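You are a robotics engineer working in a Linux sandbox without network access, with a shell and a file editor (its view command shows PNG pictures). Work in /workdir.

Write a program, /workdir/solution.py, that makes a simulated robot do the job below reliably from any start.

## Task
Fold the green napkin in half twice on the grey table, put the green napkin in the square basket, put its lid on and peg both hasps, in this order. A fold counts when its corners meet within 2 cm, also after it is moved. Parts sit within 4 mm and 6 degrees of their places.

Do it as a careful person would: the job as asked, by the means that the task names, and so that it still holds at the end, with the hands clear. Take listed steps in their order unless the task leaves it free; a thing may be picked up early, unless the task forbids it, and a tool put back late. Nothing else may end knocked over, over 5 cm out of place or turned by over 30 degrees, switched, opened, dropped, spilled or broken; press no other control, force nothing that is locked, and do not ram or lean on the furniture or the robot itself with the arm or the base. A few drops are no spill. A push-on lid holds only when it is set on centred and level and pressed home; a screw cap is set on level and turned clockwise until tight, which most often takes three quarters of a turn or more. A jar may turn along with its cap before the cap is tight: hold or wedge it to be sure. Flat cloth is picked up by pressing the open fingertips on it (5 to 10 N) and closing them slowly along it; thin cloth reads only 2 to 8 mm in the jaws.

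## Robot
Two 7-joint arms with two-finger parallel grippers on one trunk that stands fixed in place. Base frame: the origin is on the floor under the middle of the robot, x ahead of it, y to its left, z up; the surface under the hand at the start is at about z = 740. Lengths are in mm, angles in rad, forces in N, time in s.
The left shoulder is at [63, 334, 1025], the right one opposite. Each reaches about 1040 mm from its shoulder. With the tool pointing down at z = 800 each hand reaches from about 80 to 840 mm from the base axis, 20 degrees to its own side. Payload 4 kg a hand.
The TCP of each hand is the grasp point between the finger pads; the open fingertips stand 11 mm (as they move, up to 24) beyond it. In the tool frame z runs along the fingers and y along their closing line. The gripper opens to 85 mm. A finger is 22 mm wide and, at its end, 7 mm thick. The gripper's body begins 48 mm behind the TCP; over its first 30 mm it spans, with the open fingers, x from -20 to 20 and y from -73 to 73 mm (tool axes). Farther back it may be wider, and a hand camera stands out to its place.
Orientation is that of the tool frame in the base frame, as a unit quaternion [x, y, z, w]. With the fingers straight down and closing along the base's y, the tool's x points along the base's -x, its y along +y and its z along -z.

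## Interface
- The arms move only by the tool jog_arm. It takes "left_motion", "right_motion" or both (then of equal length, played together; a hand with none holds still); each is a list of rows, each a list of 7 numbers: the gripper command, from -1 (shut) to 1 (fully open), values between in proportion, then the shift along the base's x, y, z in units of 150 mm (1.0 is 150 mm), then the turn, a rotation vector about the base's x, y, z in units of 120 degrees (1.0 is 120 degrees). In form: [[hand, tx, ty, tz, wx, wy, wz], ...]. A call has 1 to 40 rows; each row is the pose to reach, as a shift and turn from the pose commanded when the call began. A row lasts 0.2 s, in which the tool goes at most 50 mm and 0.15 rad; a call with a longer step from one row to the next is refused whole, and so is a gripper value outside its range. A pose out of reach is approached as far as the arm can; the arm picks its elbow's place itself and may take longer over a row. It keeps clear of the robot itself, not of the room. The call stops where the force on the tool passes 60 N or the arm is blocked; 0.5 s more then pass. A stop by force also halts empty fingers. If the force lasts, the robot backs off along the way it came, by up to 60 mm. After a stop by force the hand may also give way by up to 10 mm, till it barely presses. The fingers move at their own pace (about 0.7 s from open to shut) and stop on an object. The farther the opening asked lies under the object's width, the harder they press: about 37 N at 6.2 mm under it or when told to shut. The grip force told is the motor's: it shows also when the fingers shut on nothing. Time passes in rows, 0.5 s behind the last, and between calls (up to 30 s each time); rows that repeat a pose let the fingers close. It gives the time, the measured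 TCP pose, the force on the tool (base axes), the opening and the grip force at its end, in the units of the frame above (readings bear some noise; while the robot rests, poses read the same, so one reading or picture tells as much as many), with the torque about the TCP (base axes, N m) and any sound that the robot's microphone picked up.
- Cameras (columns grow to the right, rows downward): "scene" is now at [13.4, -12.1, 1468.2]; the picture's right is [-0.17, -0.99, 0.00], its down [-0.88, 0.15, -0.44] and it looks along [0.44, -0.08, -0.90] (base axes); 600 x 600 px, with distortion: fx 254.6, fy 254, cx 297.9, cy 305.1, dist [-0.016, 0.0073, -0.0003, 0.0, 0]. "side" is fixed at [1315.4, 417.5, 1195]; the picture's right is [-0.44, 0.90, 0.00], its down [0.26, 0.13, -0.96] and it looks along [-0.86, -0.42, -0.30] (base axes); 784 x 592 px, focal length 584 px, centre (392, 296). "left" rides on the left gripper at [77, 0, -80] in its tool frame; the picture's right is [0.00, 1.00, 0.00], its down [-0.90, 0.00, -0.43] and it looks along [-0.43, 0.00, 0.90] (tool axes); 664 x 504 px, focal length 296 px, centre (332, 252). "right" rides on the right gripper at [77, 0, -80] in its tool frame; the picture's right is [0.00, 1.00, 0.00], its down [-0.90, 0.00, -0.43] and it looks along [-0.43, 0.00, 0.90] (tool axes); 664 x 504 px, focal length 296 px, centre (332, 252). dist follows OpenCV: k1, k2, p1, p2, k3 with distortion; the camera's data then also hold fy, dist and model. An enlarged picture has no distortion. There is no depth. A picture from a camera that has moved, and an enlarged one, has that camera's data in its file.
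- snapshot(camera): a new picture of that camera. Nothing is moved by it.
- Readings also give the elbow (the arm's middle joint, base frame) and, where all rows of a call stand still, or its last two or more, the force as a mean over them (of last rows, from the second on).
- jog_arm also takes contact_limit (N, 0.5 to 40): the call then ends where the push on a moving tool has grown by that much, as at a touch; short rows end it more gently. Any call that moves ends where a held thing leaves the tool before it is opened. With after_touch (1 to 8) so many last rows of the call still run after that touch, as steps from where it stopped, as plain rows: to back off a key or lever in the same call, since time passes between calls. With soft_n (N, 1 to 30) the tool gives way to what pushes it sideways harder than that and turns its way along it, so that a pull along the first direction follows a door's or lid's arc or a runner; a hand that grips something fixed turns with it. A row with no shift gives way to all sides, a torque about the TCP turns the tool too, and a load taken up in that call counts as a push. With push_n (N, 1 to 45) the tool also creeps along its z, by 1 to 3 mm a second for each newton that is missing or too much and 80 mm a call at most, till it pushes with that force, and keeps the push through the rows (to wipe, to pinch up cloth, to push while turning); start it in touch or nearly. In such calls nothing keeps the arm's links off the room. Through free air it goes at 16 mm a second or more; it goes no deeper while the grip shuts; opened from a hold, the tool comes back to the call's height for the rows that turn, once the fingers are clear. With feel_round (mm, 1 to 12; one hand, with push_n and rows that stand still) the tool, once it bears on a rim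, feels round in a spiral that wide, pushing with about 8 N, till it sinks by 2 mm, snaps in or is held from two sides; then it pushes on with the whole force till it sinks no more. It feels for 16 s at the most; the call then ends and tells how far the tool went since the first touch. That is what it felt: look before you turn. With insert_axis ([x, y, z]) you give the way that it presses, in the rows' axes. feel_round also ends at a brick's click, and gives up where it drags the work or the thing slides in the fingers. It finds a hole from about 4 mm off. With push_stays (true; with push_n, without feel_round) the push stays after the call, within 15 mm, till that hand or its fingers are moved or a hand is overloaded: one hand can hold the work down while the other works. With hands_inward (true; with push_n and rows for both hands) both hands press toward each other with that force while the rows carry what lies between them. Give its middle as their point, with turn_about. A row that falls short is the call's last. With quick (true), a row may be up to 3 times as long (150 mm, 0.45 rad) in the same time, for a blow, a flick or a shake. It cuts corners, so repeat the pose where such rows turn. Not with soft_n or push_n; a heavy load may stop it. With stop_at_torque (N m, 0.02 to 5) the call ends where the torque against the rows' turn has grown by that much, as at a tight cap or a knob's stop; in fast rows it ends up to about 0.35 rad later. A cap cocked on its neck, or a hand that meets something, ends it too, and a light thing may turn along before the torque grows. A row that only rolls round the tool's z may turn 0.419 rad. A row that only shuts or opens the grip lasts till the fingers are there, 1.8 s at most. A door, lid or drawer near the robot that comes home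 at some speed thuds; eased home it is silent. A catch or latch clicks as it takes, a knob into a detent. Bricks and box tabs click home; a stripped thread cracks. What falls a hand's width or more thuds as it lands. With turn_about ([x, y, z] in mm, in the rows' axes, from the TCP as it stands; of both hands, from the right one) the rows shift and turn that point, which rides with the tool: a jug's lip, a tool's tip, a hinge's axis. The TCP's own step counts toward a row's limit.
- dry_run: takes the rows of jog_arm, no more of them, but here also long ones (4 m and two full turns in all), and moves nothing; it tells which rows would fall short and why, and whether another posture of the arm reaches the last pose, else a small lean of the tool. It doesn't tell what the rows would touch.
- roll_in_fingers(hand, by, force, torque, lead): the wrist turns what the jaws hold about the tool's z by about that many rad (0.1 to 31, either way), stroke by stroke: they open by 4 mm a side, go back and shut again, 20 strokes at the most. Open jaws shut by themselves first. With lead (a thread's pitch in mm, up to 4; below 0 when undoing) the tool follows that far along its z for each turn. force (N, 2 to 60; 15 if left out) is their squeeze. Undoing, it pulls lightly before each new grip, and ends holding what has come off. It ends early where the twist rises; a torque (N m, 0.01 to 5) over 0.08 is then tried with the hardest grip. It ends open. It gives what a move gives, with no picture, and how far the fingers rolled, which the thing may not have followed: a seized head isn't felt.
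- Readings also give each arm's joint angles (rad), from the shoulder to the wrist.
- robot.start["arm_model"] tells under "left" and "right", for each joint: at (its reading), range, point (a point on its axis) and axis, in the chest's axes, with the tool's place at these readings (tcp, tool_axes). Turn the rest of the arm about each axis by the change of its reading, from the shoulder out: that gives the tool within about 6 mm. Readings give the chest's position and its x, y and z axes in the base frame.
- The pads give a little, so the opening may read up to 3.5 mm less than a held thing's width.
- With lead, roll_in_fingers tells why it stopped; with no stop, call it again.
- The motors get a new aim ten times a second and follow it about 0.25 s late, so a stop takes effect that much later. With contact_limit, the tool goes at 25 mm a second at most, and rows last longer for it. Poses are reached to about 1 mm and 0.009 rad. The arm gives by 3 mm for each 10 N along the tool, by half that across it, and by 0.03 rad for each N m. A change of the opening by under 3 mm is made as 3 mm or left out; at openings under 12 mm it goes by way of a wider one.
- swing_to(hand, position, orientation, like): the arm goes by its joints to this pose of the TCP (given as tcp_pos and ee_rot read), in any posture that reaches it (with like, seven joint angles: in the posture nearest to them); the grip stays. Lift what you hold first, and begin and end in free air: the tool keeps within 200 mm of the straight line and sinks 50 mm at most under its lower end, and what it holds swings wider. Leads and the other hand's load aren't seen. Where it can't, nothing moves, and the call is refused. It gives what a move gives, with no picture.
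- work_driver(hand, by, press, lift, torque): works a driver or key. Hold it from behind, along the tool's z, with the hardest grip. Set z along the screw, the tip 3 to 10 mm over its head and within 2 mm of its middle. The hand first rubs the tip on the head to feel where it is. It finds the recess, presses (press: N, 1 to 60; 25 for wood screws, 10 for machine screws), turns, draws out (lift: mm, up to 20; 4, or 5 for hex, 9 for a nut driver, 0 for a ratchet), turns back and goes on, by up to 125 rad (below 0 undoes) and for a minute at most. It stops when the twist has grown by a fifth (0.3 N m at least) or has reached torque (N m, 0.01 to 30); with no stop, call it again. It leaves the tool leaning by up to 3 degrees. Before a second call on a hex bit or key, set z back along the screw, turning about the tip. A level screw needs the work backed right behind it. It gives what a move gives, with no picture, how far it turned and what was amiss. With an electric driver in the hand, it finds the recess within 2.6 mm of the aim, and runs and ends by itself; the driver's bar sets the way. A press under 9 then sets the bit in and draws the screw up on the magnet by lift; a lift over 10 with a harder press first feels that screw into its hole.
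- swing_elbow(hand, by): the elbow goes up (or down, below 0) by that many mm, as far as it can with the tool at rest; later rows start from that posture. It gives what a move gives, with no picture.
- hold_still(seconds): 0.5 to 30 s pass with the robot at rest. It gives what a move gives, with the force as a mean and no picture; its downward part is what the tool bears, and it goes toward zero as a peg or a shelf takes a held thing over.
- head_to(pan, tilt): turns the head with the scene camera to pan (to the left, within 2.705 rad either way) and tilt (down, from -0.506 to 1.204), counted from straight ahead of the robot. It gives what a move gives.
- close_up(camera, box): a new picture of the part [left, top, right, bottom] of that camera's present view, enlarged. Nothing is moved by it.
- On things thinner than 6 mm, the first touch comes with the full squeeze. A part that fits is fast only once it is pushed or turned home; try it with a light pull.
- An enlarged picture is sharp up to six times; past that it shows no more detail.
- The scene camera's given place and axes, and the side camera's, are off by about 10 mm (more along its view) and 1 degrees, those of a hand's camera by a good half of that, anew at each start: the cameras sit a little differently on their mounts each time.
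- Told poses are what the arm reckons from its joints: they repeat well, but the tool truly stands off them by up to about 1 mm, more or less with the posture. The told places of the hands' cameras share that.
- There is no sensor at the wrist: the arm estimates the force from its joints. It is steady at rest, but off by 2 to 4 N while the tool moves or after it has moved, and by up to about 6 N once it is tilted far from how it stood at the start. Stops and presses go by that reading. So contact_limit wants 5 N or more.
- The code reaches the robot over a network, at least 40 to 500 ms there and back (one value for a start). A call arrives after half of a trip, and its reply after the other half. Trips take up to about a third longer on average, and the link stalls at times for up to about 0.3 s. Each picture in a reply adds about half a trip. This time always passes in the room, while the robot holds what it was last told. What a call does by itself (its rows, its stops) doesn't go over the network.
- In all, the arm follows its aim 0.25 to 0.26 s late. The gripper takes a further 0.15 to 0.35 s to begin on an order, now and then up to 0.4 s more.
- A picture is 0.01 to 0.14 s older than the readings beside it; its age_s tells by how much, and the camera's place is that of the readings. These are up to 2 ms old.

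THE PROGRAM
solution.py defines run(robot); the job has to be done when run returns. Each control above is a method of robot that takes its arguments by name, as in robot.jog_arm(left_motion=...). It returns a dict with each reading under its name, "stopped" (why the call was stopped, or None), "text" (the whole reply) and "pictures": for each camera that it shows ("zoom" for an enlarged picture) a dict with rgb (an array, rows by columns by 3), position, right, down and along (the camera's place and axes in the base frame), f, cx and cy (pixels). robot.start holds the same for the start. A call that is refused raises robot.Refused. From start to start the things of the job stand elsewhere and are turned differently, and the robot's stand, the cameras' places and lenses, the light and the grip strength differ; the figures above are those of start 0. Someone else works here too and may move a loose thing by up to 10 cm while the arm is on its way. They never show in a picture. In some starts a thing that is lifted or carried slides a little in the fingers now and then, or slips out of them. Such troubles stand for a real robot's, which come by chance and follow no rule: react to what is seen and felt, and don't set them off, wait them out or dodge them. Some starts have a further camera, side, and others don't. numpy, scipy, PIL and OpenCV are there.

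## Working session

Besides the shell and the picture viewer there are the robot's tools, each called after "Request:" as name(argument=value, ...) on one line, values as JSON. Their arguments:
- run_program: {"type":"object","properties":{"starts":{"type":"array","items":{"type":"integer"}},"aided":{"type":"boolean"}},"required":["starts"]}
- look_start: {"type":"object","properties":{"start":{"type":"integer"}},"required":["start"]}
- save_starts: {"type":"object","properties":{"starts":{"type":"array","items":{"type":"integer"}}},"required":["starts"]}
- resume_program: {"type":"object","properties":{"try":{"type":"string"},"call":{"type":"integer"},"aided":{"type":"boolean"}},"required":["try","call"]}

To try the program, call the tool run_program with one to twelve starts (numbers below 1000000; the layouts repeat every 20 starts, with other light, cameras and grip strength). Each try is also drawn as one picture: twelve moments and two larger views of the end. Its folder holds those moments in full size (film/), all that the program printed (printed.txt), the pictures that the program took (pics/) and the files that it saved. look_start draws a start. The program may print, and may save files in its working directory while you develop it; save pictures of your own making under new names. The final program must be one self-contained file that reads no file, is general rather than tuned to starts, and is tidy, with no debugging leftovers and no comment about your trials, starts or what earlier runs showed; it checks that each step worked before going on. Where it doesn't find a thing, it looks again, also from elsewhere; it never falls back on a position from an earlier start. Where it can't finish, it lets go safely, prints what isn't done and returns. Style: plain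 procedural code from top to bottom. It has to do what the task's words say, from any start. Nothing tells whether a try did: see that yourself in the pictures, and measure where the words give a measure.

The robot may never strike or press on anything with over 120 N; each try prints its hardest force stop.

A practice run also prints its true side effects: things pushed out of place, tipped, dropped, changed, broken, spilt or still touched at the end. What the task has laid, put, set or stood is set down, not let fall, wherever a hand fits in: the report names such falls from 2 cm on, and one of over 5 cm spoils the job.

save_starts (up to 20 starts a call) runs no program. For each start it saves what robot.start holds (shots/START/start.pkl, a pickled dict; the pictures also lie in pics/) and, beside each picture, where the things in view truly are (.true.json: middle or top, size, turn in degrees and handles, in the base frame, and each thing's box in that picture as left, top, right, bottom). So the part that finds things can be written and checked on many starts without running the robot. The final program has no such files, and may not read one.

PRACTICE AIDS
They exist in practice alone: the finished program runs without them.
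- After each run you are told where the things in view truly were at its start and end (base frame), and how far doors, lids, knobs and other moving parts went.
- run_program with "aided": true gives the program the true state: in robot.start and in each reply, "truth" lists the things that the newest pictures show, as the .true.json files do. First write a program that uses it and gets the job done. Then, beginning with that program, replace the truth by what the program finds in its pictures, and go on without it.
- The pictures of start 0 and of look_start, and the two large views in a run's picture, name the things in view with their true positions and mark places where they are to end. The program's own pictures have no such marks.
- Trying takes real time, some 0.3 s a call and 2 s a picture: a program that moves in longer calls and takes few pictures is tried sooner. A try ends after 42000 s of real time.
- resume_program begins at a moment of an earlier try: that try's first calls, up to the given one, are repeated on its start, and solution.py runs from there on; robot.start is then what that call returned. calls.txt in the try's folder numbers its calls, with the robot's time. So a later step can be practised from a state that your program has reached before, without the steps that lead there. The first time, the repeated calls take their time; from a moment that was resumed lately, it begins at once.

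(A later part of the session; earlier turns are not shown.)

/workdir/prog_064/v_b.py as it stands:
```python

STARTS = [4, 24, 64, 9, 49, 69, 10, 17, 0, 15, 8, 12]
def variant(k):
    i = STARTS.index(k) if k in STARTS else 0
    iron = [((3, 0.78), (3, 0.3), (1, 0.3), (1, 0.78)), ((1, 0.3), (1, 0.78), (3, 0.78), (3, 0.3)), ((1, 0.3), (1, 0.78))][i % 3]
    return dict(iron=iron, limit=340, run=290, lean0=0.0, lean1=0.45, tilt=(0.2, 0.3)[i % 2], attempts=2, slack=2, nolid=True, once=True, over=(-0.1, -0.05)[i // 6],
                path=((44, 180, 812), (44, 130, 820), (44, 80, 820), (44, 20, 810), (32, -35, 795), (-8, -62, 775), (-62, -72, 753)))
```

```bash
cd /workdir && ls && ls runs | tail -5 && wc -l prog/*.py solution.py && cat prog/v_b.py && cat tools/build.sh
```

```text
__pycache__
pics
prog
prog_046
prog_064
runs
shots
solution.py
src
start0
tools
v
060_start64
061_start64
062_start64
063_start64
064_start64
   318 prog/a_base.py
   122 prog/b_see.py
   135 prog/c_things.py
   272 prog/d_cloth.py
    40 prog/dbg.py
   184 prog/e_fold.py
   149 prog/f_shut.py
    43 prog/v_a.py
     6 prog/v_b.py
    15 prog/x_1.py
    22 prog/x_2.py
    26 prog/x_3.py
    18 prog/x_4.py
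    15 prog/x_5.py
    17 prog/x_6.py
    14 prog/x_7.py
    17 prog/x_8.py
     5 prog/x_9.py
   131 prog/x_lib.py
  1226 solution.py
  2775 total

STARTS = [4, 24, 64, 9, 49, 11, 10, 17, 0, 15, 8, 12]
def variant(k):
    i = STARTS.index(k) if k in STARTS else 0
    return dict(limit=560, run=290, lean0=0.0, lean1=0.45, tilt=0.25, over=(-0.1, -0.05)[i % 2], yoff=(8, 12)[i // 2 % 2], push=9, sweep=(14, 23, 32, 41, 50),
                force=k in (64, 8), drop={4: (0, 0, 0), 24: (60, -40, 1.4), 9: (120, 0, -1.2), 49: (-30, 30, 0.6), 10: (50, 60, -0.5), 0: (0, 0, 1.9)}.get(k))
#!/bin/bash
# build.sh variant-file : development build
cd /workdir/prog; cat a_base.py b_see.py c_things.py d_cloth.py e_fold.py f_shut.py dbg.py $1 > ../solution.py; python -m py_compile ../solution.py
```

```bash
cd /workdir && cat prog/a_base.py prog/b_see.py
```

```text
"""Folds the green napkin twice, puts it in the square basket, puts the lid on and pegs both hasps.

Lengths are in mm in the base frame. The hand cameras do all the finding.
"""
import re

import cv2
import numpy as np
from scipy.ndimage import map_coordinates
from scipy.optimize import least_squares
from scipy.spatial.transform import Rotation

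HANDS = ("left", "right")
SIDE = {"left": 1, "right": -1}
SHOULDER = {"left": np.array([60.0, 335.0, 1025.0]), "right": np.array([60.0, -335.0, 1025.0])}
UP = np.array([0.0, 0.0, 1.0])
TIP = 24.3            # from the TCP to the shut fingertips
WRIST = 309.5         # from the TCP back to the wrist's middle
TABLE_Z = 740.0
LID_Z = 752.0         # top of the lid on the table
RIM_Z = 800.0         # top of the basket
SHUT_Z = 804.0        # top of the lid on the basket
BASKET = 236.0        # side of the basket and of its lid
HASP = 135.0          # from their middle to a hasp's hole
NAPKIN = 352.0
CHECK = 47.5          # period of the napkin's pattern
CHECK_SHIFT = 14.75   # from the middle of a green check to the napkin's middle, either way
CORNERS = np.array([[1, 1], [1, -1], [-1, -1], [-1, 1]])  # far left, far right, near right, near left

now = {}
grip = {"left": 85.0, "right": 85.0}
camera = {hand: dict(error=np.zeros(6), white=None) for hand in HANDS}
scene = {}
dice = np.random.default_rng(1)


class Failed(Exception):
    """A step that can't be finished."""


# ---------------------------------------------------------------- geometry

def at(xy, z):
    return np.array([xy[0], xy[1], z], float)


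def unit(angle):
    return np.array([np.cos(angle), np.sin(angle)])


def axes_of(yaw):
    """Rows: the way along yaw and the way to its left."""
    return np.array([unit(yaw), unit(yaw + np.pi / 2)])


def heading(v):
    return np.arctan2(v[1], v[0])


def length(v):
    return np.linalg.norm(v, axis=-1)


def nearest(value, to, period):
    return to + (value - to + period / 2) % period - period / 2


def rectangle(centre, yaw, long, wide):
    return centre + CORNERS * (long / 2, wide / 2) @ axes_of(yaw)


def outlines(thing):
    """The square of the basket or the lid, and the strip that takes in its hasps."""
    return [rectangle(*thing, BASKET, BASKET), rectangle(*thing, 2 * HASP + 34, 44)]


def inside(polygon, point):
    """How far the point lies inside the polygon; below 0 outside."""
    return cv2.pointPolygonTest(polygon.astype(np.float32), tuple(map(float, point)), True)


def area(polygon):
    return cv2.contourArea(polygon.astype(np.float32))


# ---------------------------------------------------------------- moving

def note(reply):
    now.update({key: value for key, value in reply.items() if key != "pictures"})
    return reply


def where(hand):
    return np.array(now[hand + "_tcp_pos"], float)


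def facing(hand):
    return Rotation.from_quat(now[hand + "_ee_rot"])


def gap(hand):
    return now[hand + "_gripper_width"]


def tip_of(hand):
    return where(hand) + TIP * facing(hand).apply(UP)


def yaw_of(hand):
    return heading(facing(hand).apply([1, 0, 0]))


def leaning(lean):
    return Rotation.from_rotvec([-lean[1], lean[0], 0])


def tool(yaw, lean=(0, 0)):
    """Fingers down, the camera toward yaw, the wrist leaning by lean (rad along x and y)."""
    return leaning(lean) * Rotation.from_euler("xz", [np.pi, yaw])


def bearing(hand, xy):
    return heading(xy[:2] - SHOULDER[hand][:2])


def reaches(hand, pos, rot):
    return 272 < length(pos - WRIST * rot.apply(UP) - SHOULDER[hand]) < 718


def pose(hand, tip, rot, way=None):
    """The pose with the shut fingertips at tip, leaning from rot (along way, if given) only as far as the arm's reach needs."""
    wrist = tip - (TIP + WRIST) * rot.apply(UP) - SHOULDER[hand]
    if way is None:
        way = unit(heading(wrist)) * (1 if length(wrist) < 500 else -1)
    for extra in np.arange(0, 1.2, 0.03):
        leant = leaning(extra * way) * rot
        if reaches(hand, tip - TIP * leant.apply(UP), leant):
            break
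    return tip - TIP * leant.apply(UP), leant


def play(robot, tracks, cloth=False, **options):
    """Sends rows of (position, orientation, opening) for one hand or both, in as many calls as they need.

    Cloth that sags in the jaws reads like a thing that has left them, so with cloth that stop is passed over.
    """
    while True:
        for_first = [max(length(t[0][0] - where(h)) / 49, (t[0][1] * facing(h).inv()).magnitude() / 0.145) for h, t in tracks.items()]
        shares = np.linspace(0, 1, int(max(for_first)) + 2)[1:-1]
        for hand, track in tracks.items():
            pos, rot, width = track[0]
            turn = (rot * facing(hand).inv()).as_rotvec()
            track[:0] = [(where(hand) + s * (pos - where(hand)), Rotation.from_rotvec(s * turn) * facing(hand), width) for s in shares]
        turned = np.max([[(rot * facing(h).inv()).magnitude() for _, rot, _ in t[:40]] for h, t in tracks.items()], axis=0)
        count = np.argmax(np.r_[turned > 2.8, True])
        motions = {hand + "_motion": [[float(np.clip(width / 42.5 - 1, -1, 1)), *((pos - where(hand)) / 150).tolist(),
                                       *((rot * facing(hand).inv()).as_rotvec() / np.radians(120)).tolist()]
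                                      for pos, rot, width in track[:count]] for hand, track in tracks.items()}
        stopped = note(robot.jog_arm(**motions, **options))["stopped"]
        grip.update({hand: track[count - 1][2] for hand, track in tracks.items()})
        if stopped: log('stopped', stopped[:120])  #D
        if stopped and not (cloth and "left the tool" in stopped):
            return stopped
        if stopped:
            count = int(re.search(r"row (\d+)", stopped)[1])
        tracks = {hand: track[count:] for hand, track in tracks.items()}
        if not any(tracks.values()):
            return None


def move(robot, speed=230.0, **goals):
    """Goes through each hand's list of (position, orientation, opening); None or nothing keeps a value.

    The hands turn the way round that their wrists allow. Gives the reason of a stop, else None.
    """
    options = {key: goals.pop(key) for key in list(goals) if key not in HANDS}
    state = {hand: (where(hand), facing(hand), grip[hand]) for hand in goals}
    tracks = {hand: [] for hand in goals}
    for leg in zip(*goals.values()):
        ends, turns, rows = {}, {}, 1
        for hand, goal in zip(goals, leg):
            ends[hand] = tuple(old if new is None else new for old, new in zip(state[hand], (*goal, None, None)))
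            easy = tool(bearing(hand, (state[hand][0] + ends[hand][0]) / 2))
            turns[hand] = easy, (state[hand][1] * easy.inv()).as_rotvec(), (ends[hand][1] * easy.inv()).as_rotvec()
            rows = max(rows, length(ends[hand][0] - state[hand][0]) / (0.2 * speed), length(turns[hand][2] - turns[hand][1]) / 0.135)
        for hand, (easy, a, b) in turns.items():
            for s in np.linspace(0, 1, int(np.ceil(rows)) + 1)[1:]:
                tracks[hand].append((state[hand][0] + s * (ends[hand][0] - state[hand][0]), Rotation.from_rotvec(a + s * (b - a)) * easy, ends[hand][2]))
        state = ends
    stopped = play(robot, tracks, **options)
    short(state, stopped, options)  #D
    return stopped


def stand_ready(robot, hand):
    """Swings the arm up over the table with its elbow high, unless it stands so. In that posture the arms have most room."""
    joints = now[hand + "_joint angles"]
    if joints[1] > 0.05 and abs(joints[2]) < 0.7 and abs(joints[4]) < 0.7:
        return
    log('SWING', hand, J(joints, 1))  #D
    pos, rot = np.array([530.0, SIDE[hand] * 310, 1060]), tool(0)
    if where(hand)[2] < 920:
        move(robot, **{hand: [pose(hand, at(tip_of(hand), 920), facing(hand))]})
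    try:
        note(robot.swing_to(hand=hand, position=pos.tolist(), orientation=rot.as_quat().tolist(), like=[0, 0.4, 0, 1.4, 0, 1.3, 0]))
    except robot.Refused:
        log('REFUSED')  #D
        move(robot, **{hand: [(pos, rot)]})


def step_aside(robot, hand):
    move(robot, **{hand: [(at(where(hand), max(where(hand)[2], 930)),), (at((480, scene["lane"] + SIDE[hand] * 380), 1030), tool(0))]})


# ---------------------------------------------------------------- seeing

def corrected(pic, error):
    """The picture with its camera shifted (mm) and turned (rad) in its own axes."""
    axes = np.array([pic["right"], pic["down"], pic["along"]]).T
    right, down, along = (axes @ Rotation.from_rotvec(error[3:]).as_matrix()).T
    return dict(pic, position=pic["position"] + axes @ error[:3], right=right, down=down, along=along)


def white_in(pic):
    """The colour that the grey table has in this picture."""
    rgb = pic["rgb"][:290].reshape(-1, 3) + 3.0
    ratios = rgb / rgb[:, 1:2]
    return np.median(ratios[(rgb[:, 1] > 70) & (np.abs(ratios - (0.93, 1, 1.05)) < 0.2).all(1)], axis=0)


def photo(robot, hand):
    pic = note(robot.snapshot(camera=hand))["pictures"][hand]
    keep(pic, hand)  #D
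    if camera[hand]["white"] is None:
        camera[hand]["white"] = white_in(pic)
    return dict(corrected(pic, camera[hand]["error"]), white=camera[hand]["white"])


def look_down(robot, hand, xy, z, yaw=0.0):
    """A picture from straight above xy, which the open fingers leave free."""
    move(robot, **{hand: [pose(hand, at(xy - 55 * unit(yaw), z - TIP), tool(yaw, -0.2 * unit(yaw))) + (85,)]})
    return photo(robot, hand)


def project(pic, points):
    d = points - pic["position"]
    depth = np.maximum(d @ pic["along"], 1)
    return np.stack([pic["cx"] + pic["f"] * (d @ pic["right"]) / depth, pic["cy"] + pic["f"] * (d @ pic["down"]) / depth], -1)


def on_plane(pic, uv, z):
    rays = np.outer(uv[:, 0] - pic["cx"], pic["right"]) + np.outer(uv[:, 1] - pic["cy"], pic["down"]) + pic["f"] * np.asarray(pic["along"])
    return (pic["position"] + rays * ((z - pic["position"][2]) / rays[:, 2])[:, None])[:, :2]


def top_view(pic, centre, half, z, step=1.0, yaw=0.0):
    """The picture laid on the level z round centre: rows along yaw, columns to its left."""
    steps = np.arange(-half, half + step / 2, step)
    xy = centre + np.stack(np.meshgrid(steps, steps, indexing="ij"), -1) @ axes_of(yaw)
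    uv = project(pic, np.dstack([xy, np.full(xy.shape[:2], z)])).astype(np.float32) - 0.5
    return cv2.remap(pic["rgb"], uv[..., 0], uv[..., 1], cv2.INTER_LINEAR)


def tints(pic, *view):
    """Red and blue against green in a top view; both are 1 for the table and for whatever is too dark to tell."""
    rgb = (cv2.GaussianBlur(top_view(pic, *view).astype(np.float32), (0, 0), 1) + 3) / pic["white"]
    lit = rgb.max(2) > 28
    return np.where(lit, rgb[..., 0] / rgb[..., 1], 1), np.where(lit, rgb[..., 2] / rgb[..., 1], 1)


def disc(radius):
    return cv2.getStructuringElement(cv2.MORPH_ELLIPSE, (2 * radius + 1, 2 * radius + 1))


def opened(mask, radius):
    return cv2.morphologyEx(mask.astype(np.uint8), cv2.MORPH_OPEN, disc(radius))


def paint(shape, polygons):
    mask = np.zeros(shape, np.uint8)
    for polygon in polygons:
        cv2.fillConvexPoly(mask, cv2.convexHull(np.round(polygon[:, ::-1]).astype(np.int32)), 1)
    return mask


def patches(mask, centre, step=1.0):
    """The outlines in the mask of a top view, the largest first."""
    contours = cv2.findContours(mask.astype(np.uint8), cv2.RETR_EXTERNAL, cv2.CHAIN_APPROX_NONE)[0]
    return sorted((centre + (c[:, 0, ::-1] - (len(mask) - 1) / 2) * step for c in contours), key=area, reverse=True)


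def mount_error(pics, centre, z):
    """The shift and turn of a hand camera with which its pictures of a flat patterned thing agree best."""
    sift = cv2.SIFT_create(1500, contrastThreshold=0.01)
    found = []
    for pic in pics:
        keys, looks = sift.detectAndCompute(cv2.cvtColor(top_view(pic, centre, 200, z, 0.8), cv2.COLOR_RGB2GRAY), None)
        xy = (np.array([key.pt[::-1] for key in keys]) - 0.25) * 0.8 - 200 + centre
        uv = project(pic, np.c_[xy, np.full(len(xy), z)])
        seen = (uv > 8).all(1) & (uv < (656, 295)).all(1)
        found.append((uv[seen], xy[seen], looks[seen]))
    pairs = []
    for i, j in zip(*np.tril_indices(len(pics), -1)):
        best = cv2.BFMatcher().knnMatch(found[i][2], found[j][2], k=2)
        a, b = np.array([(p.queryIdx, p.trainIdx) for p, q in best if p.distance < 0.75 * q.distance], int).reshape(-1, 2).T
        near = length(found[i][1][a] - found[j][1][b]) < 45
        pairs.append((i, j, found[i][0][a[near]], found[j][0][b[near]]))

    def misses(error):
        cams = [corrected(pic, error) for pic in pics]
        return np.concatenate([(on_plane(cams[i], a, z) - on_plane(cams[j], b, z)).ravel() for i, j, a, b in pairs])

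    error = np.zeros(6)
    for scale in (6, 2, 0.5):
        error = least_squares(misses, error, loss="cauchy", f_scale=scale, x_scale=[1, 1, 1, 0.003, 0.003, 0.003]).x
    agree = length(misses(error).reshape(-1, 2)) < 1.5
    log('CAL', error.round(3).tolist(), agree.sum(), len(agree))  #D
    return error if agree.sum() > 60 and agree.mean() > 0.5 else None


# ---------------------------------------------------------------- finding the basket, the lid and the pegs

def is_tan(red, blue):
    return (red > 0.98) & (red < 1.8) & (blue > 0.48) & (blue < 0.85) & (red - blue > 0.2)


def is_brown(red, blue):
    return (red > 1.3) & (red < 1.85) & (red + blue > 2.1)


def plaited_in(pic, guess, top):
    """Fits a plaited square at the level top. Gives its (middle, way to a hasp), its side and the share of its edge seen."""
    red, blue = tints(pic, guess, 320, top)
    tan = cv2.GaussianBlur(is_tan(red, blue).astype(np.float32), (0, 0), 2.5)
    best = -np.inf
    for yaw in np.radians(np.arange(0, 90, 3)):
        inner, edge, outer = (paint((131, 131), [rectangle(65, yaw, side / 3, side / 3)]).astype(np.float32) for side in (190, BASKET, 275))
        scores = cv2.matchTemplate(tan[2::3, 2::3], 2 * edge - inner - outer, cv2.TM_CCORR)
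        if scores.max() > best:
            best, fit = scores.max(), [*(3 * np.array(np.unravel_index(scores.argmax(), scores.shape)) + 197), yaw, BASKET]

    def misses(fit):
        along = np.r_[-110:-25:4, 26:111:4]
        points = np.concatenate([fit[:2] + np.c_[np.full(len(along), fit[3] / 2), along] @ axes_of(fit[2] + k * np.pi / 2) for k in range(4)])
        return map_coordinates(tan, points.T, order=1) - 0.5

    fit = least_squares(misses, fit, loss="cauchy", f_scale=0.15, x_scale=[1, 1, 0.01, 1]).x
    brown = is_brown(red, blue)
    hasps = [(paint(brown.shape, [rectangle(fit[:2], yaw, 2 * HASP + 34, 34)]) & brown).sum() for yaw in (fit[2], fit[2] + np.pi / 2)]
    yaw = nearest(fit[2] + np.argmax(hasps) * np.pi / 2, 0, np.pi)
    return (guess + fit[:2] - 320, yaw), fit[3], np.mean(np.abs(misses(fit)) < 0.25)


def is_red(red, blue):
    return (red > 1.8) & (blue > 0.72)


def middle_of(patch):
    moments = cv2.moments(patch.astype(np.float32))
    return np.array([moments["m10"], moments["m01"]]) / moments["m00"]


def knob_in(pic, guess, z):
    """The middle of the round brown patch that has plaiting all round it, or None."""
    red, blue = tints(pic, guess, 160, z, 0.5)
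    for patch in patches(opened(is_brown(red, blue), 8), guess, 0.5):
        if 250 < area(patch) < 1300:
            ring = 2 * (middle_of(patch) + 34 * unit(np.arange(0, 2 * np.pi, 0.2)).T - guess + 160)
            if map_coordinates(is_tan(red, blue).astype(float), ring.T, order=0).mean() > 0.85:
                return middle_of(patch)
    return None


def pegs_in(pic, centre, half, z):
    """For each red peg, the middle of its head at the level z and the way from there to the end of its shank."""
    red, blue = tints(pic, centre, half, z, 0.5)
    pegs = []
    for patch in patches(opened(is_red(red, blue), 4), centre, 0.5):
        if 250 < area(patch) < 1300:
            points = middle_of(patch) + np.mgrid[-20:20:0.7, -20:20:0.7].reshape(2, -1).T
            depths = np.array([inside(patch, point) for point in points])
            head = points[depths > depths.max() - 1].mean(0)
            reach = length(patch - head)
            pegs.append((head, patch[reach > reach.max() - 2].mean(0) - head))
    return pegs


# ---------------------------------------------------------------- finding the napkin

def cloth_in(pic, centre, half, z):
    """The green checks and the yellow stripes between them in a top view, with the gaps that glare leaves closed."""
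    red, blue = tints(pic, centre, half, z)
    green = opened((red < 0.68) & (blue < 0.93), 1)
    yellow = blue < np.where(red > 1.1, 0.5, 0.68)
    return cv2.morphologyEx(opened(green | yellow & cv2.dilate(green, disc(26)), 2), cv2.MORPH_CLOSE, disc(7))


def edge_line(rim, a, b):
    """A point and the direction of the outline's straight edge that runs from near a to near b."""
    along, across = axes_of(heading(b - a))
    near = rim[((rim - a) @ along > 25) & ((rim - b) @ along < -25) & (np.abs((rim - a) @ across) < 25)]
    if len(near) < 20:
        return a, along
    vx, vy, x, y = cv2.fitLine(near.astype(np.float32), cv2.DIST_HUBER, 1, 0.01, 0.01).ravel()
    return np.array([x, y]), np.array([vx, vy])


def crossing(a, b):
    return a[0] + a[1] * np.linalg.lstsq(np.c_[a[1], -b[1]], b[0] - a[0], rcond=None)[0][0]


def corners_of(rim, ahead=0.0):
    """The corners of a four-sided outline, in the order of CORNERS for one who looks along ahead."""
    centre, size, angle = cv2.minAreaRect(rim.astype(np.float32))
    yaw = nearest(np.radians(angle), ahead, np.pi / 2)
    box = rectangle(np.array(centre), yaw, *(size if abs(np.cos(yaw - np.radians(angle))) > 0.5 else size[::-1]))
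    edges = [edge_line(rim, box[i - 1], box[i]) for i in range(4)]
    return np.array([crossing(edges[i], edges[(i + 1) % 4]) for i in range(4)])


def lie_of(corners):
    """The way from the near edge to the far one."""
    ahead, left = CORNERS.T @ corners
    return heading(ahead + (left[1], -left[0]))


def on_pattern(pic, guess, yaw, spot, pattern, z):
    """Finds a spot of the napkin, counted from its middle along yaw and across, by the checks beside it.

    The checks repeat, so the guess must be right within half of their period. Gives the place and their contrast.
    """
    count = 48
    wave = np.exp(2j * np.pi * (np.arange(count) - (count - 1) / 2) / count)
    inset = 34 * spot / (NAPKIN / 2)
    for _ in range(2):
        red = tints(pic, guess - inset @ axes_of(yaw), CHECK * (count - 1) / count / 2, z, CHECK / count, yaw)[0]
        stripes = -np.array([red.mean(1) @ wave, red.mean(0) @ wave]) / count
        green = np.angle(stripes) * CHECK / (2 * np.pi) - inset
        guess = guess + nearest(green + pattern + spot, 0, CHECK) @ axes_of(yaw)
    return guess, np.abs(stripes).min()
```

```bash
cd /workdir && cat prog/c_things.py prog/d_cloth.py
```

```text
# ---------------------------------------------------------------- looking round, and making room

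def find_plaited(robot, hand, top):
    """The middle of the outermost plaited thing on this hand's side of the table."""
    for x, y in ((540, 260), (440, 420), (660, 380), (560, 80)):
        centre = np.array([x, SIDE[hand] * y])
        tan = opened(is_tan(*tints(look_down(robot, hand, centre, 1090), centre, 420, top, 2)), 2)
        found = [middle_of(cv2.convexHull(patch.astype(np.float32))) for patch in patches(tan, centre, 2) if 0.4 < area(patch) / BASKET ** 2 < 2]
        if found:
            return max(found, key=lambda middle: SIDE[hand] * middle[1])
    raise Failed("the lid or the basket is not in sight")


def calibrate(robot):
    """Finds the lid and the basket, and from several views of them how the hand cameras sit on their mounts."""
    for _ in range(3):
        scene.update(lid=(find_plaited(robot, "left", LID_Z), 0), basket=(find_plaited(robot, "right", RIM_Z), 0))
        targets = {"left": (scene["lid"][0], LID_Z), "right": (scene["basket"][0], TABLE_Z + 5)}
        pics = {hand: [] for hand in HANDS}
        for x, y, z, yaw in ((-70, 0, 1030, 0), (0, 70, 960, -1.2), (30, 0, 900, 0), (0, -70, 960, 1.3)):
            move(robot, **{h: [pose(h, at(targets[h][0] + (x, SIDE[h] * y), z), tool(SIDE[h] * yaw))] for h in HANDS})
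            for hand in HANDS:
                pics[hand].append(corrected(photo(robot, hand), np.zeros(6)))
        errors = {hand: mount_error(pics[hand], *targets[hand]) for hand in HANDS}
        if all(error is not None for error in errors.values()):
            for hand in HANDS:
                camera[hand]["error"] = errors[hand]
            return
    raise Failed("the hand cameras' views do not agree")


def locate(robot, hand, name, top, looks=5):
    """Finds the basket or the lid anew from above. Gives the picture if it lies level with its top at that height."""
    guess, yaw = scene[name]
    for look in range(looks):
        pic = look_down(robot, hand, guess, 1075, nearest(yaw, 0, np.pi / 2))
        thing, side, seen = plaited_in(pic, guess, top)
        log('LOCATE', name, top, J(thing[0], 1), '%.1f side %.1f seen %.2f' % (np.degrees(thing[1]), side, seen), truth(name))  #D
        if seen > 0.3:
            guess, yaw = scene[name] = thing
        else:
            guess = scene[name][0] + 130 * unit(2.1 * look)
        if seen > 0.75 and abs(side - BASKET - 2) < 5 and length(guess - pic["position"][:2]) < 50:
            return pic
    return None


def locate_basket(robot):
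    pic = locate(robot, "right", "basket", RIM_Z)
    if pic is None:
        raise Failed("the basket is not in sight")
    return pic


def holes():
    centre, yaw = scene["lid"]
    return [centre + side * HASP * unit(yaw) for side in (-1, 1)]


def loose_pegs(robot, count):
    """Looks round the basket till it has seen so many pegs that are not in a hasp."""
    found = []
    for shift in ((-200, 0), (-200, 200), (-200, -180), (0, 250), (0, 0), (200, 100), (200, -150), (0, -250), (0, 500)):
        centre = scene["basket"][0] + shift
        for head, _ in pegs_in(look_down(robot, "right", centre, 1040), centre, 280, TABLE_Z + 34):
            if all(length(head - other) > 32 for other in found + holes()):
                found.append(head)
        if len(found) >= count:
            log('PEGS', J(found), truth('peg'))  #D
            return found
    raise Failed("a peg is not in sight")


def carry_lid(robot, hand, xy, yaw, top):
    """Takes the lid by its knob and sets it down at xy and yaw with its top at that height. Tells if it came to rest there."""
    centre, turn = scene["lid"][0], nearest(yaw - scene["lid"][1], 0, np.pi)
    facing_first = (bearing(hand, centre) + bearing(hand, xy) - turn) / 2
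    knob = knob_in(look_down(robot, hand, centre, 940, facing_first), centre, LID_Z + 22)
    log('KNOB', None if knob is None else J(knob - centre, 1))  #D
    if knob is None or length(knob - centre) > 25:
        scene["lid"] = (centre if knob is None else knob, scene["lid"][1])
        return False
    knob = centre if length(knob - centre) < 4 else knob
    move(robot, **{hand: [(at(knob, 870), tool(facing_first), 50)]})
    move(robot, contact_limit=6, **{hand: [(at(knob, LID_Z + 14),)]})
    move(robot, **{hand: [(where(hand) + 8 * UP,), (None, None, 0)]})
    taken = where(hand)[2]
    rep('knob', [hand])  #D
    down = False
    if 20 < gap(hand) < 30:
        level = TIP + 5 + top
        high = max(taken, level) + 25
        move(robot, **{hand: [(at(knob, high),), (at(xy, high), tool(facing_first + turn))]})
        down = gap(hand) > 20 and set_down(robot, hand, xy, level)
        if top > LID_Z and gap(hand) > 20 and not down:
            move(robot, **{hand: [(at(where(hand), high),), (at(knob, high), tool(facing_first)), (at(knob, taken + 12),)]})
            set_down(robot, hand, knob, taken)
        scene["lid"] = (where(hand)[:2], scene["lid"][1] + yaw_of(hand) - facing_first)
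    move(robot, **{hand: [(None, None, 55), (at(where(hand), 900),)]})
    return down


def set_down(robot, hand, xy, level):
    """Lowers what the hand holds till it bears, and feels it home if that is above the level. Tells if it got there."""
    move(robot, contact_limit=6, **{hand: [(at(xy, level - 8),)]})
    rep('touch %.1f' % (where(hand)[2] - level), [hand])  #D
    for _ in range(2):
        if where(hand)[2] < level + 2.2 or where(hand)[2] > level + 28 or level < RIM_Z:
            break
        play(robot, {hand: [(where(hand), facing(hand), 0)] * 3}, push_n=9, feel_round=4, insert_axis=[0, 0, -1])
        play(robot, {hand: [(where(hand) + 3 * UP, facing(hand), 0)]})
        move(robot, contact_limit=6, **{hand: [(at(where(hand), level - 8),)]})
        rep('felt %.1f' % (where(hand)[2] - level), [hand])  #D
    return where(hand)[2] < level + 2.2


def shift_lid(robot, hand, xy, yaw, will_do):
    """Moves the lid on the table toward xy and yaw, till its place will do."""
    for _ in range(5):
        if locate(robot, hand, "lid", LID_Z, 3) and will_do(scene["lid"]):
            return
        carry_lid(robot, hand, xy, yaw, LID_Z)
    raise Failed("the lid could not be moved")


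def clear_lane(robot):
    """Sets a lane for the napkin beside the basket and the pegs, and moves the lid out of it."""
    locate_basket(robot)
    pegs = np.array(loose_pegs(robot, 2))
    scene["near"] = min(scene.get("near", np.inf), pegs[:, 0].min() - 25)
    scene["lane"] = lane = max(np.vstack(outlines(scene["basket"]))[:, 1].max(), pegs[:, 1].max() + 30) + 215
    shift_lid(robot, "left", np.array([max(scene["lid"][0][0], 420), lane + 215 + BASKET / 2]), 0,
              lambda lid: np.vstack(outlines(lid))[:, 1].min() > lane + 205)


# ---------------------------------------------------------------- handling cloth

def two_hands(left, right):
    """A hold: the middle of two fingertip places, their span and their line from right to left. The cameras face outward."""
    return dict(hands=HANDS, middle=(left + right) / 2, span=length(left - right), line=nearest(heading(left - right), np.pi / 2, 2 * np.pi), turned=["right"])


def one_hand(hand, spot, yaw):
    return dict(hands=(hand,), middle=spot, span=0, line=yaw, turned=[])


def poses_of(hold, z, lean=(0, 0), width=None, **changes):
    """Each hand's pose in a hold, with its fingertips at the height z."""
    hold = {**hold, **changes}
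    poses = {}
    for hand in hold["hands"]:
        out = SIDE[hand] * unit(hold["line"]) * (hold["span"] > 0)
        rot = tool(hold["line"] + np.pi * (hand in hold["turned"]), lean + 0.03 * out)
        poses[hand] = pose(hand, at(hold["middle"] + hold["span"] / 2 * out, z), rot) + (width,)
    return poses


def carry(robot, steps, **options):
    return move(robot, cloth=True, **{hand: [poses[hand] for poses in steps] for hand in steps[0]}, **options)


def bring(robot, hold, z, middle, line, top, lean=(0, 0)):
    """Lifts the held cloth from z to top while it turns and goes to its new place."""
    carry(robot, [poses_of(hold, z + (top - z) * rise, s * np.array(lean), middle=hold["middle"] + s * (middle - hold["middle"]),
                           line=hold["line"] + s * (line - hold["line"])) for s, rise in ((0.25, 0.4), (0.5, 0.75), (0.75, 1), (1, 1))])
    hold.update(middle=middle, line=line)


def stroke(robot, hold, rows, **options):
    """Both hands alike: rows of a shift from where they stand and an opening."""
    return play(robot, {h: [(where(h) + shift, facing(h), width) for shift, width in rows] for h in hold["hands"]}, cloth=True, **options)


def shortening(width):
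    """How much the fingertips draw back at this opening."""
    return 57.15 - np.sqrt(57.15 ** 2 - (width / 2 - 5) ** 2)


def holds_cloth(hold):
    return min(map(gap, hold["hands"])) > 1.3


def let_go(robot, hold):
    """Lowers whatever is held to the table, opens and rises."""
    move(robot, cloth=True, **{h: [pose(h, at(tip_of(h), TABLE_Z + 22), tool(yaw_of(h))), (None, None, 50), (None,), pose(h, at(tip_of(h), 860), tool(yaw_of(h)))]
                               for h in hold["hands"]})


def pinch(robot, hold, width, level=TABLE_Z):
    """Presses the open fingertips on the cloth, gathers a ridge between them and takes hold of it."""
    steps = [poses_of(hold, z, width=width) for z in (level + 90, level + 4 - shortening(width))]
    if carry(robot, steps) or any(length(where(hand) - goal[0]) > 25 for hand, goal in steps[1].items()):
        stroke(robot, hold, [(40 * UP, width), (80 * UP, width)])
        return False
    stroke(robot, hold, [(0 * UP, w) for w in np.r_[[width] * 4, np.linspace(width, 14, int((width - 14) / 6) + 1)]], push_n=9)
    stroke(robot, hold, [(8 * UP, 17)])
    stroke(robot, hold, [(0 * UP, 0)])
    if max(map(gap, hold["hands"])) > 9:
        note(robot.hold_still(seconds=1))
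    rep('PINCH')  #D
    if not holds_cloth(hold):
        let_go(robot, hold)
        return False
    return True


def set_free(robot, hand):
    """Opens a little and draws the fingers back along themselves, so that the cloth stays as it lies."""
    back = -45 * facing(hand).apply(UP)
    move(robot, speed=120, **{hand: [(None, None, 22), (None,), (where(hand) + back,), pose(hand, tip_of(hand) + back + 50 * UP, tool(yaw_of(hand)))]})


# ---------------------------------------------------------------- spreading the napkin

def survey(robot, aside=0.0):
    """The napkin's outline as both hands see it from above the lane, and their pictures."""
    for shift in [(0, aside)] * 3 + [(150, 0), (0, -200), (0, 200), (-120, 0)]:
        centre = np.array([480, scene["lane"]]) + shift
        for hand in HANDS:
            stand_ready(robot, hand)
        move(robot, **{h: [pose(h, at(centre + (0, SIDE[h] * 130), 1026), tool(SIDE[h] * np.pi / 2)) + (50,)] for h in HANDS})
        views = {hand: photo(robot, hand) for hand in HANDS}
        cloth, other = np.zeros((2, 661, 661), bool)
        for hand, half in (("left", np.s_[:, 330:]), ("right", np.s_[:, :330])):
            red, blue = tints(views[hand], centre, 330, LID_Z)
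            other[half] = (opened(is_tan(red, blue), 14) | opened(is_red(red, blue), 6))[half]
            cloth[half] = cloth_in(views[hand], centre, 330, TABLE_Z + 1)[half]
        if any(np.abs(patch[:, 1] - scene["lane"]).min() < 185 and patch[:, 0].max() > scene["near"] for patch in patches(other, centre)):
            log('INTRUDER')  #D
            clear_lane(robot)
            continue
        rims = patches(cloth, centre)
        if rims and area(rims[0]) > 0.1 * NAPKIN ** 2:
            return rims[0], views
    raise Failed("the napkin is not in sight")


def sides_of(rim, liking):
    """Pairs of the outline's tips with the way out across them, the likeliest edge of the napkin first."""
    tips = cv2.approxPolyDP(cv2.convexHull(rim.astype(np.float32)), 8, True)[:, 0]
    sides = []
    for i, j in zip(*np.triu_indices(len(tips), 1)):
        a, b = sorted((tips[i], tips[j]), key=lambda tip: -tip[1])
        way = unit(heading(a - b) + np.pi / 2)
        way *= np.sign(way @ (a - rim.mean(0)))
        bulge = ((rim - a) @ way).max()
        dent = -min(0, *(inside(rim, point) for point in np.linspace(a, b, 12)))
        crooked = [np.mean([abs(inside(rim, tip - s * way)) for s in (25, 50, 75, 100, 125)]) for tip in (a, b)]
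        score = min(length(a - b), NAPKIN - 14) - 1.2 * bulge - 0.6 * dent - 1.5 * np.minimum(crooked, 25).sum() + dice.normal(0, 6)
        score = a @ unit(0.95) + b @ unit(-0.95) if liking is None else score + liking(way)
        if 150 < length(a - b) < NAPKIN + 31:
            sides.append((score, a, b, way, max(crooked) + bulge < 14))
    return [side[1:] for side in sorted(sides, key=lambda side: -side[0])]


def pinch_spots(rim, line, footprint):
    """For each hand the places that it reaches with both fingers on the cloth and clear of the basket and the lid."""
    origin, axes = rim.mean(0), axes_of(line)
    cloth = cv2.fillPoly(np.zeros((601, 601), np.uint8), [np.round((rim - origin) @ axes.T + 300)[:, ::-1].astype(np.int32)], 1)
    blocked = paint(cloth.shape, [(polygon - origin) @ axes.T + 300 for polygon in outlines(scene["lid"]) + outlines(scene["basket"])])
    fits = cv2.erode(cloth, np.ones(footprint, np.uint8)) > cv2.dilate(blocked, np.ones((75, 135), np.uint8))
    spots = origin + (np.argwhere(fits) - 300) @ axes
    return {h: spots[(spots[:, 0] > scene["near"] + 32) & (np.abs(length(spots - SHOULDER[h][:2]) - 488) < 224)] for h in HANDS}


def edge_hold(rim, liking):
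    """A hold on the two ends of an edge, and whether that edge will face ahead (1) or back (-1)."""
    for a, b, way, clean in sides_of(rim, liking):
        spots = pinch_spots(rim, heading(a - b), (27, 75) if clean else (17, 65))
        if not all(map(len, spots.values())):
            continue
        for tips in sorted([(a, b), (b, a)], key=lambda tips: (tips[1] - tips[0]) @ (0.6 * np.sign(way[1]), 1)):
            found = np.array([spots[hand][length(spots[hand] - tip).argmin()] for hand, tip in zip(HANDS, tips)])
            hold = two_hands(*found)
            inward = {h for h, spot in zip(HANDS, found) if np.pi / 2 + SIDE[h] * (hold["line"] - np.pi / 2 - bearing(h, spot)) > 2.7}
            hold["turned"] = inward ^ {"right"}
            if length(found - tips).max() < 105 and hold["span"] > (190 if inward else 130) and np.sin(hold["line"]) > -0.35:
                return hold, np.sign(way @ unit(hold["line"] - np.pi / 2))
    return None


def tip_hold(rim, way, footprint=(17, 65)):
    """A hold for one hand on the cloth's farthest part along way, and whether that faces ahead or back."""
    spots = pinch_spots(rim, np.pi / 2, footprint)
    for hand in HANDS[::1 if rim.mean(0)[1] + 100 * way[1] > 0 else -1]:
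        if len(spots[hand]):
            hold = one_hand(hand, spots[hand][np.argmax(spots[hand] @ way)], np.pi / 2)
            return dict(hold, turned=["right"]), np.sign(way[0])
    return None


def away_from_fold(rim):
    """The way in from the outline's longest side, which in a doubled napkin is likely its fold."""
    tips = cv2.approxPolyDP(cv2.convexHull(rim.astype(np.float32)), 15, True)[:, 0]
    i = length(tips - np.roll(tips, 1, 0)).argmax()
    way = unit(heading(tips[i] - tips[i - 1]) + np.pi / 2)
    return way * np.sign(way @ (rim.mean(0) - tips[i]))


def draw_out(robot, hold, ahead, z):
    """Hangs the held napkin up, pulls its edge taut and draws it out flat along the lane.

    Drawn ahead by two hands, it first hangs down before the table, whose edge strips curled corners open.
    """
    lane, near = scene["lane"], scene["near"]
    start, end = (325, 725) if ahead > 0 else (max(near + 495, 780), max(near + 95, 355))
    path = [(start + ahead * 45, 1055), (start + ahead * 125, 1010)]
    if ahead > 0 and hold["span"]:
        start, end = np.clip(near - 70, 150, 235), max(near + 280, 635)
        path = [(start, 970), (start + 65, 915), (start + 165, 835), (start + 265, 780)]
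    hold["span"] *= 0.98
    carry(robot, [poses_of(hold, z)])
    bring(robot, hold, z, np.array([start, lane]), np.pi / 2, 1090)
    if hold["span"]:
        carry(robot, [poses_of(hold, 1090, span=345)], contact_limit=5)
        hold["span"] = length(tip_of("left") - tip_of("right")) - 5
    path += [(end, 770), (end, 760), (end - ahead * 18, 744)]
    carry(robot, [poses_of(hold, z, middle=np.array([x, lane])) for x, z in path], speed=200)
    rep('laid')  #D
    rows = [(0, 0)] * 4 + [(w / 2, w) for w in V['sweep']] + [(x, V['sweep'][-1]) for x in (40, 55, 70)]
    stroke(robot, hold, [(np.array([ahead * x, 0, -shortening(max(w, 10))]), w) for x, w in rows], push_n=V['push'])
    rep('swept')  #D
    stroke(robot, hold, [(25 * UP, 50), (60 * UP, 50)])


def spread(robot, hold, ahead):
    log('HOLD', hold['hands'], J(hold['middle']), 'span %.0f line %.2f' % (hold['span'], hold['line']), hold['turned'], ahead)  #D
    for idle in set(HANDS) - set(hold["hands"]):
        step_aside(robot, idle)
    if not pinch(robot, hold, 50):
        return False
    draw_out(robot, hold, ahead, 800)
    return True


def press(robot, hold, width, slant, thickness):
    """Brings the fingertips down on the cloth at a slant and presses, which sets a fold or takes a curl out."""
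    path = ((45, 1), (15, 1), (2, 0))
    if not carry(robot, [poses_of(hold, TABLE_Z + thickness + z - shortening(max(width, 4)), width=width, middle=hold["middle"] - s * slant) for z, s in path]):
        stroke(robot, hold, [(0 * UP, width)] * 4, push_n=9)
    rep('PRESS', hold['hands'])  #D
    stroke(robot, hold, [(20 * UP, width), (45 * UP, width)])


def four_sided(rim):
    """The corners of the outline if it is about the square of the whole napkin, else None."""
    corners = corners_of(rim)
    sides = length(corners - np.roll(corners, 1, 0)) - NAPKIN
    stray = max(abs(inside(rim, point)) for i in range(4) for point in np.linspace(corners[i - 1], corners[i], 21)[3:-3])
    log('SHAPE area %.2f' % (area(rim) / NAPKIN ** 2), J(sides), 'stray %.0f' % stray, truth('napkin'))  #D
    return corners if np.abs(sides).max() < 24 and stray < 10 else None


def read_pattern(views, corners):
    """By the checks: where the napkin's corners and the middles of its edges belong, and how its pattern lies."""
    spots = np.r_[CORNERS, (CORNERS + np.roll(CORNERS, -1, 0)) / 2]
    guesses = np.r_[corners, (corners + np.roll(corners, -1, 0)) / 2]
    readings = []
    for pattern in CORNERS * CHECK_SHIFT:
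        places = np.array([on_pattern(views["left" if spot[1] > 0 else "right"], guess, lie_of(corners), spot * NAPKIN / 2, pattern, TABLE_Z + 2)[0]
                           for guess, spot in zip(guesses, spots)])
        readings.append((np.abs(places - guesses).sum(), places[:4], places[4:], pattern))
    return min(readings, key=lambda reading: reading[0])[1:]


def toward(way, bonus):
    return lambda out: bonus * (out @ way > 0.8)


def flatten(robot, liking):
    """Spreads the napkin till it lies flat with its corners out. Gives its corners, its edges' middles and its pattern."""
    shares, turned, curled = [], False, False
    for _ in range(30):
        if now['t'] > V['limit']: raise Failed('time')  #D
        rim, views = survey(robot)
        outline = four_sided(rim)
        if outline is not None:
            corners, middles, pattern = read_pattern(views, outline)
            missing = np.array([-inside(rim, point) for point in np.r_[corners, middles]])
            sides = length(corners - np.roll(corners, 1, 0))
            skew = length(corners[0] - corners[2]) - length(corners[1] - corners[3])
            log('FLAT missing', J(missing), 'sides', J(sides), 'skew %.0f' % skew, J(corners), J(pattern))  #D
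            if np.abs(missing[4:]).max() < 8 and missing[:4].max() > 9:
                far, side = CORNERS[missing[:4].argmax()]
                liking, curled = toward((0, side) if far > 0 else (1, 0), 200), True
            elif np.abs(missing).max() < 9:
                if curled:
                    inward = (corners.mean(0) - corners) * 0.05
                    press(robot, two_hands(corners[3] + inward[3], corners[2] + inward[2]), 0, np.zeros(2), 2)
                    curled = False
                    continue
                if skew < -3 and not turned:
                    liking, turned = toward((0, 1 if scene["lane"] < 0 else -1), 200), True
                elif sides.min() > NAPKIN - 15 and np.abs(corners[:, 1] - scene["lane"]).max() < 212:
                    return corners, middles, pattern
        shares.append(area(rim) / NAPKIN ** 2)
        plan = None
        if len(shares) >= 3 and max(shares[-3:]) < 0.58 and min(shares[-2:]) > 0.37:
            plan, shares = tip_hold(rim, away_from_fold(rim), (71, 111)), []
        plan = plan or edge_hold(rim, liking) or tip_hold(rim, unit(dice.uniform(-np.pi, np.pi)))
        if plan and spread(robot, *plan):
            liking = toward((plan[1], 0), -70)
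        elif plan and (liking or len(shares) > 1):
            liking = toward(plan[1] * unit(plan[0]["line"] - np.pi / 2), -100)
    raise Failed("the napkin would not lie flat")
```

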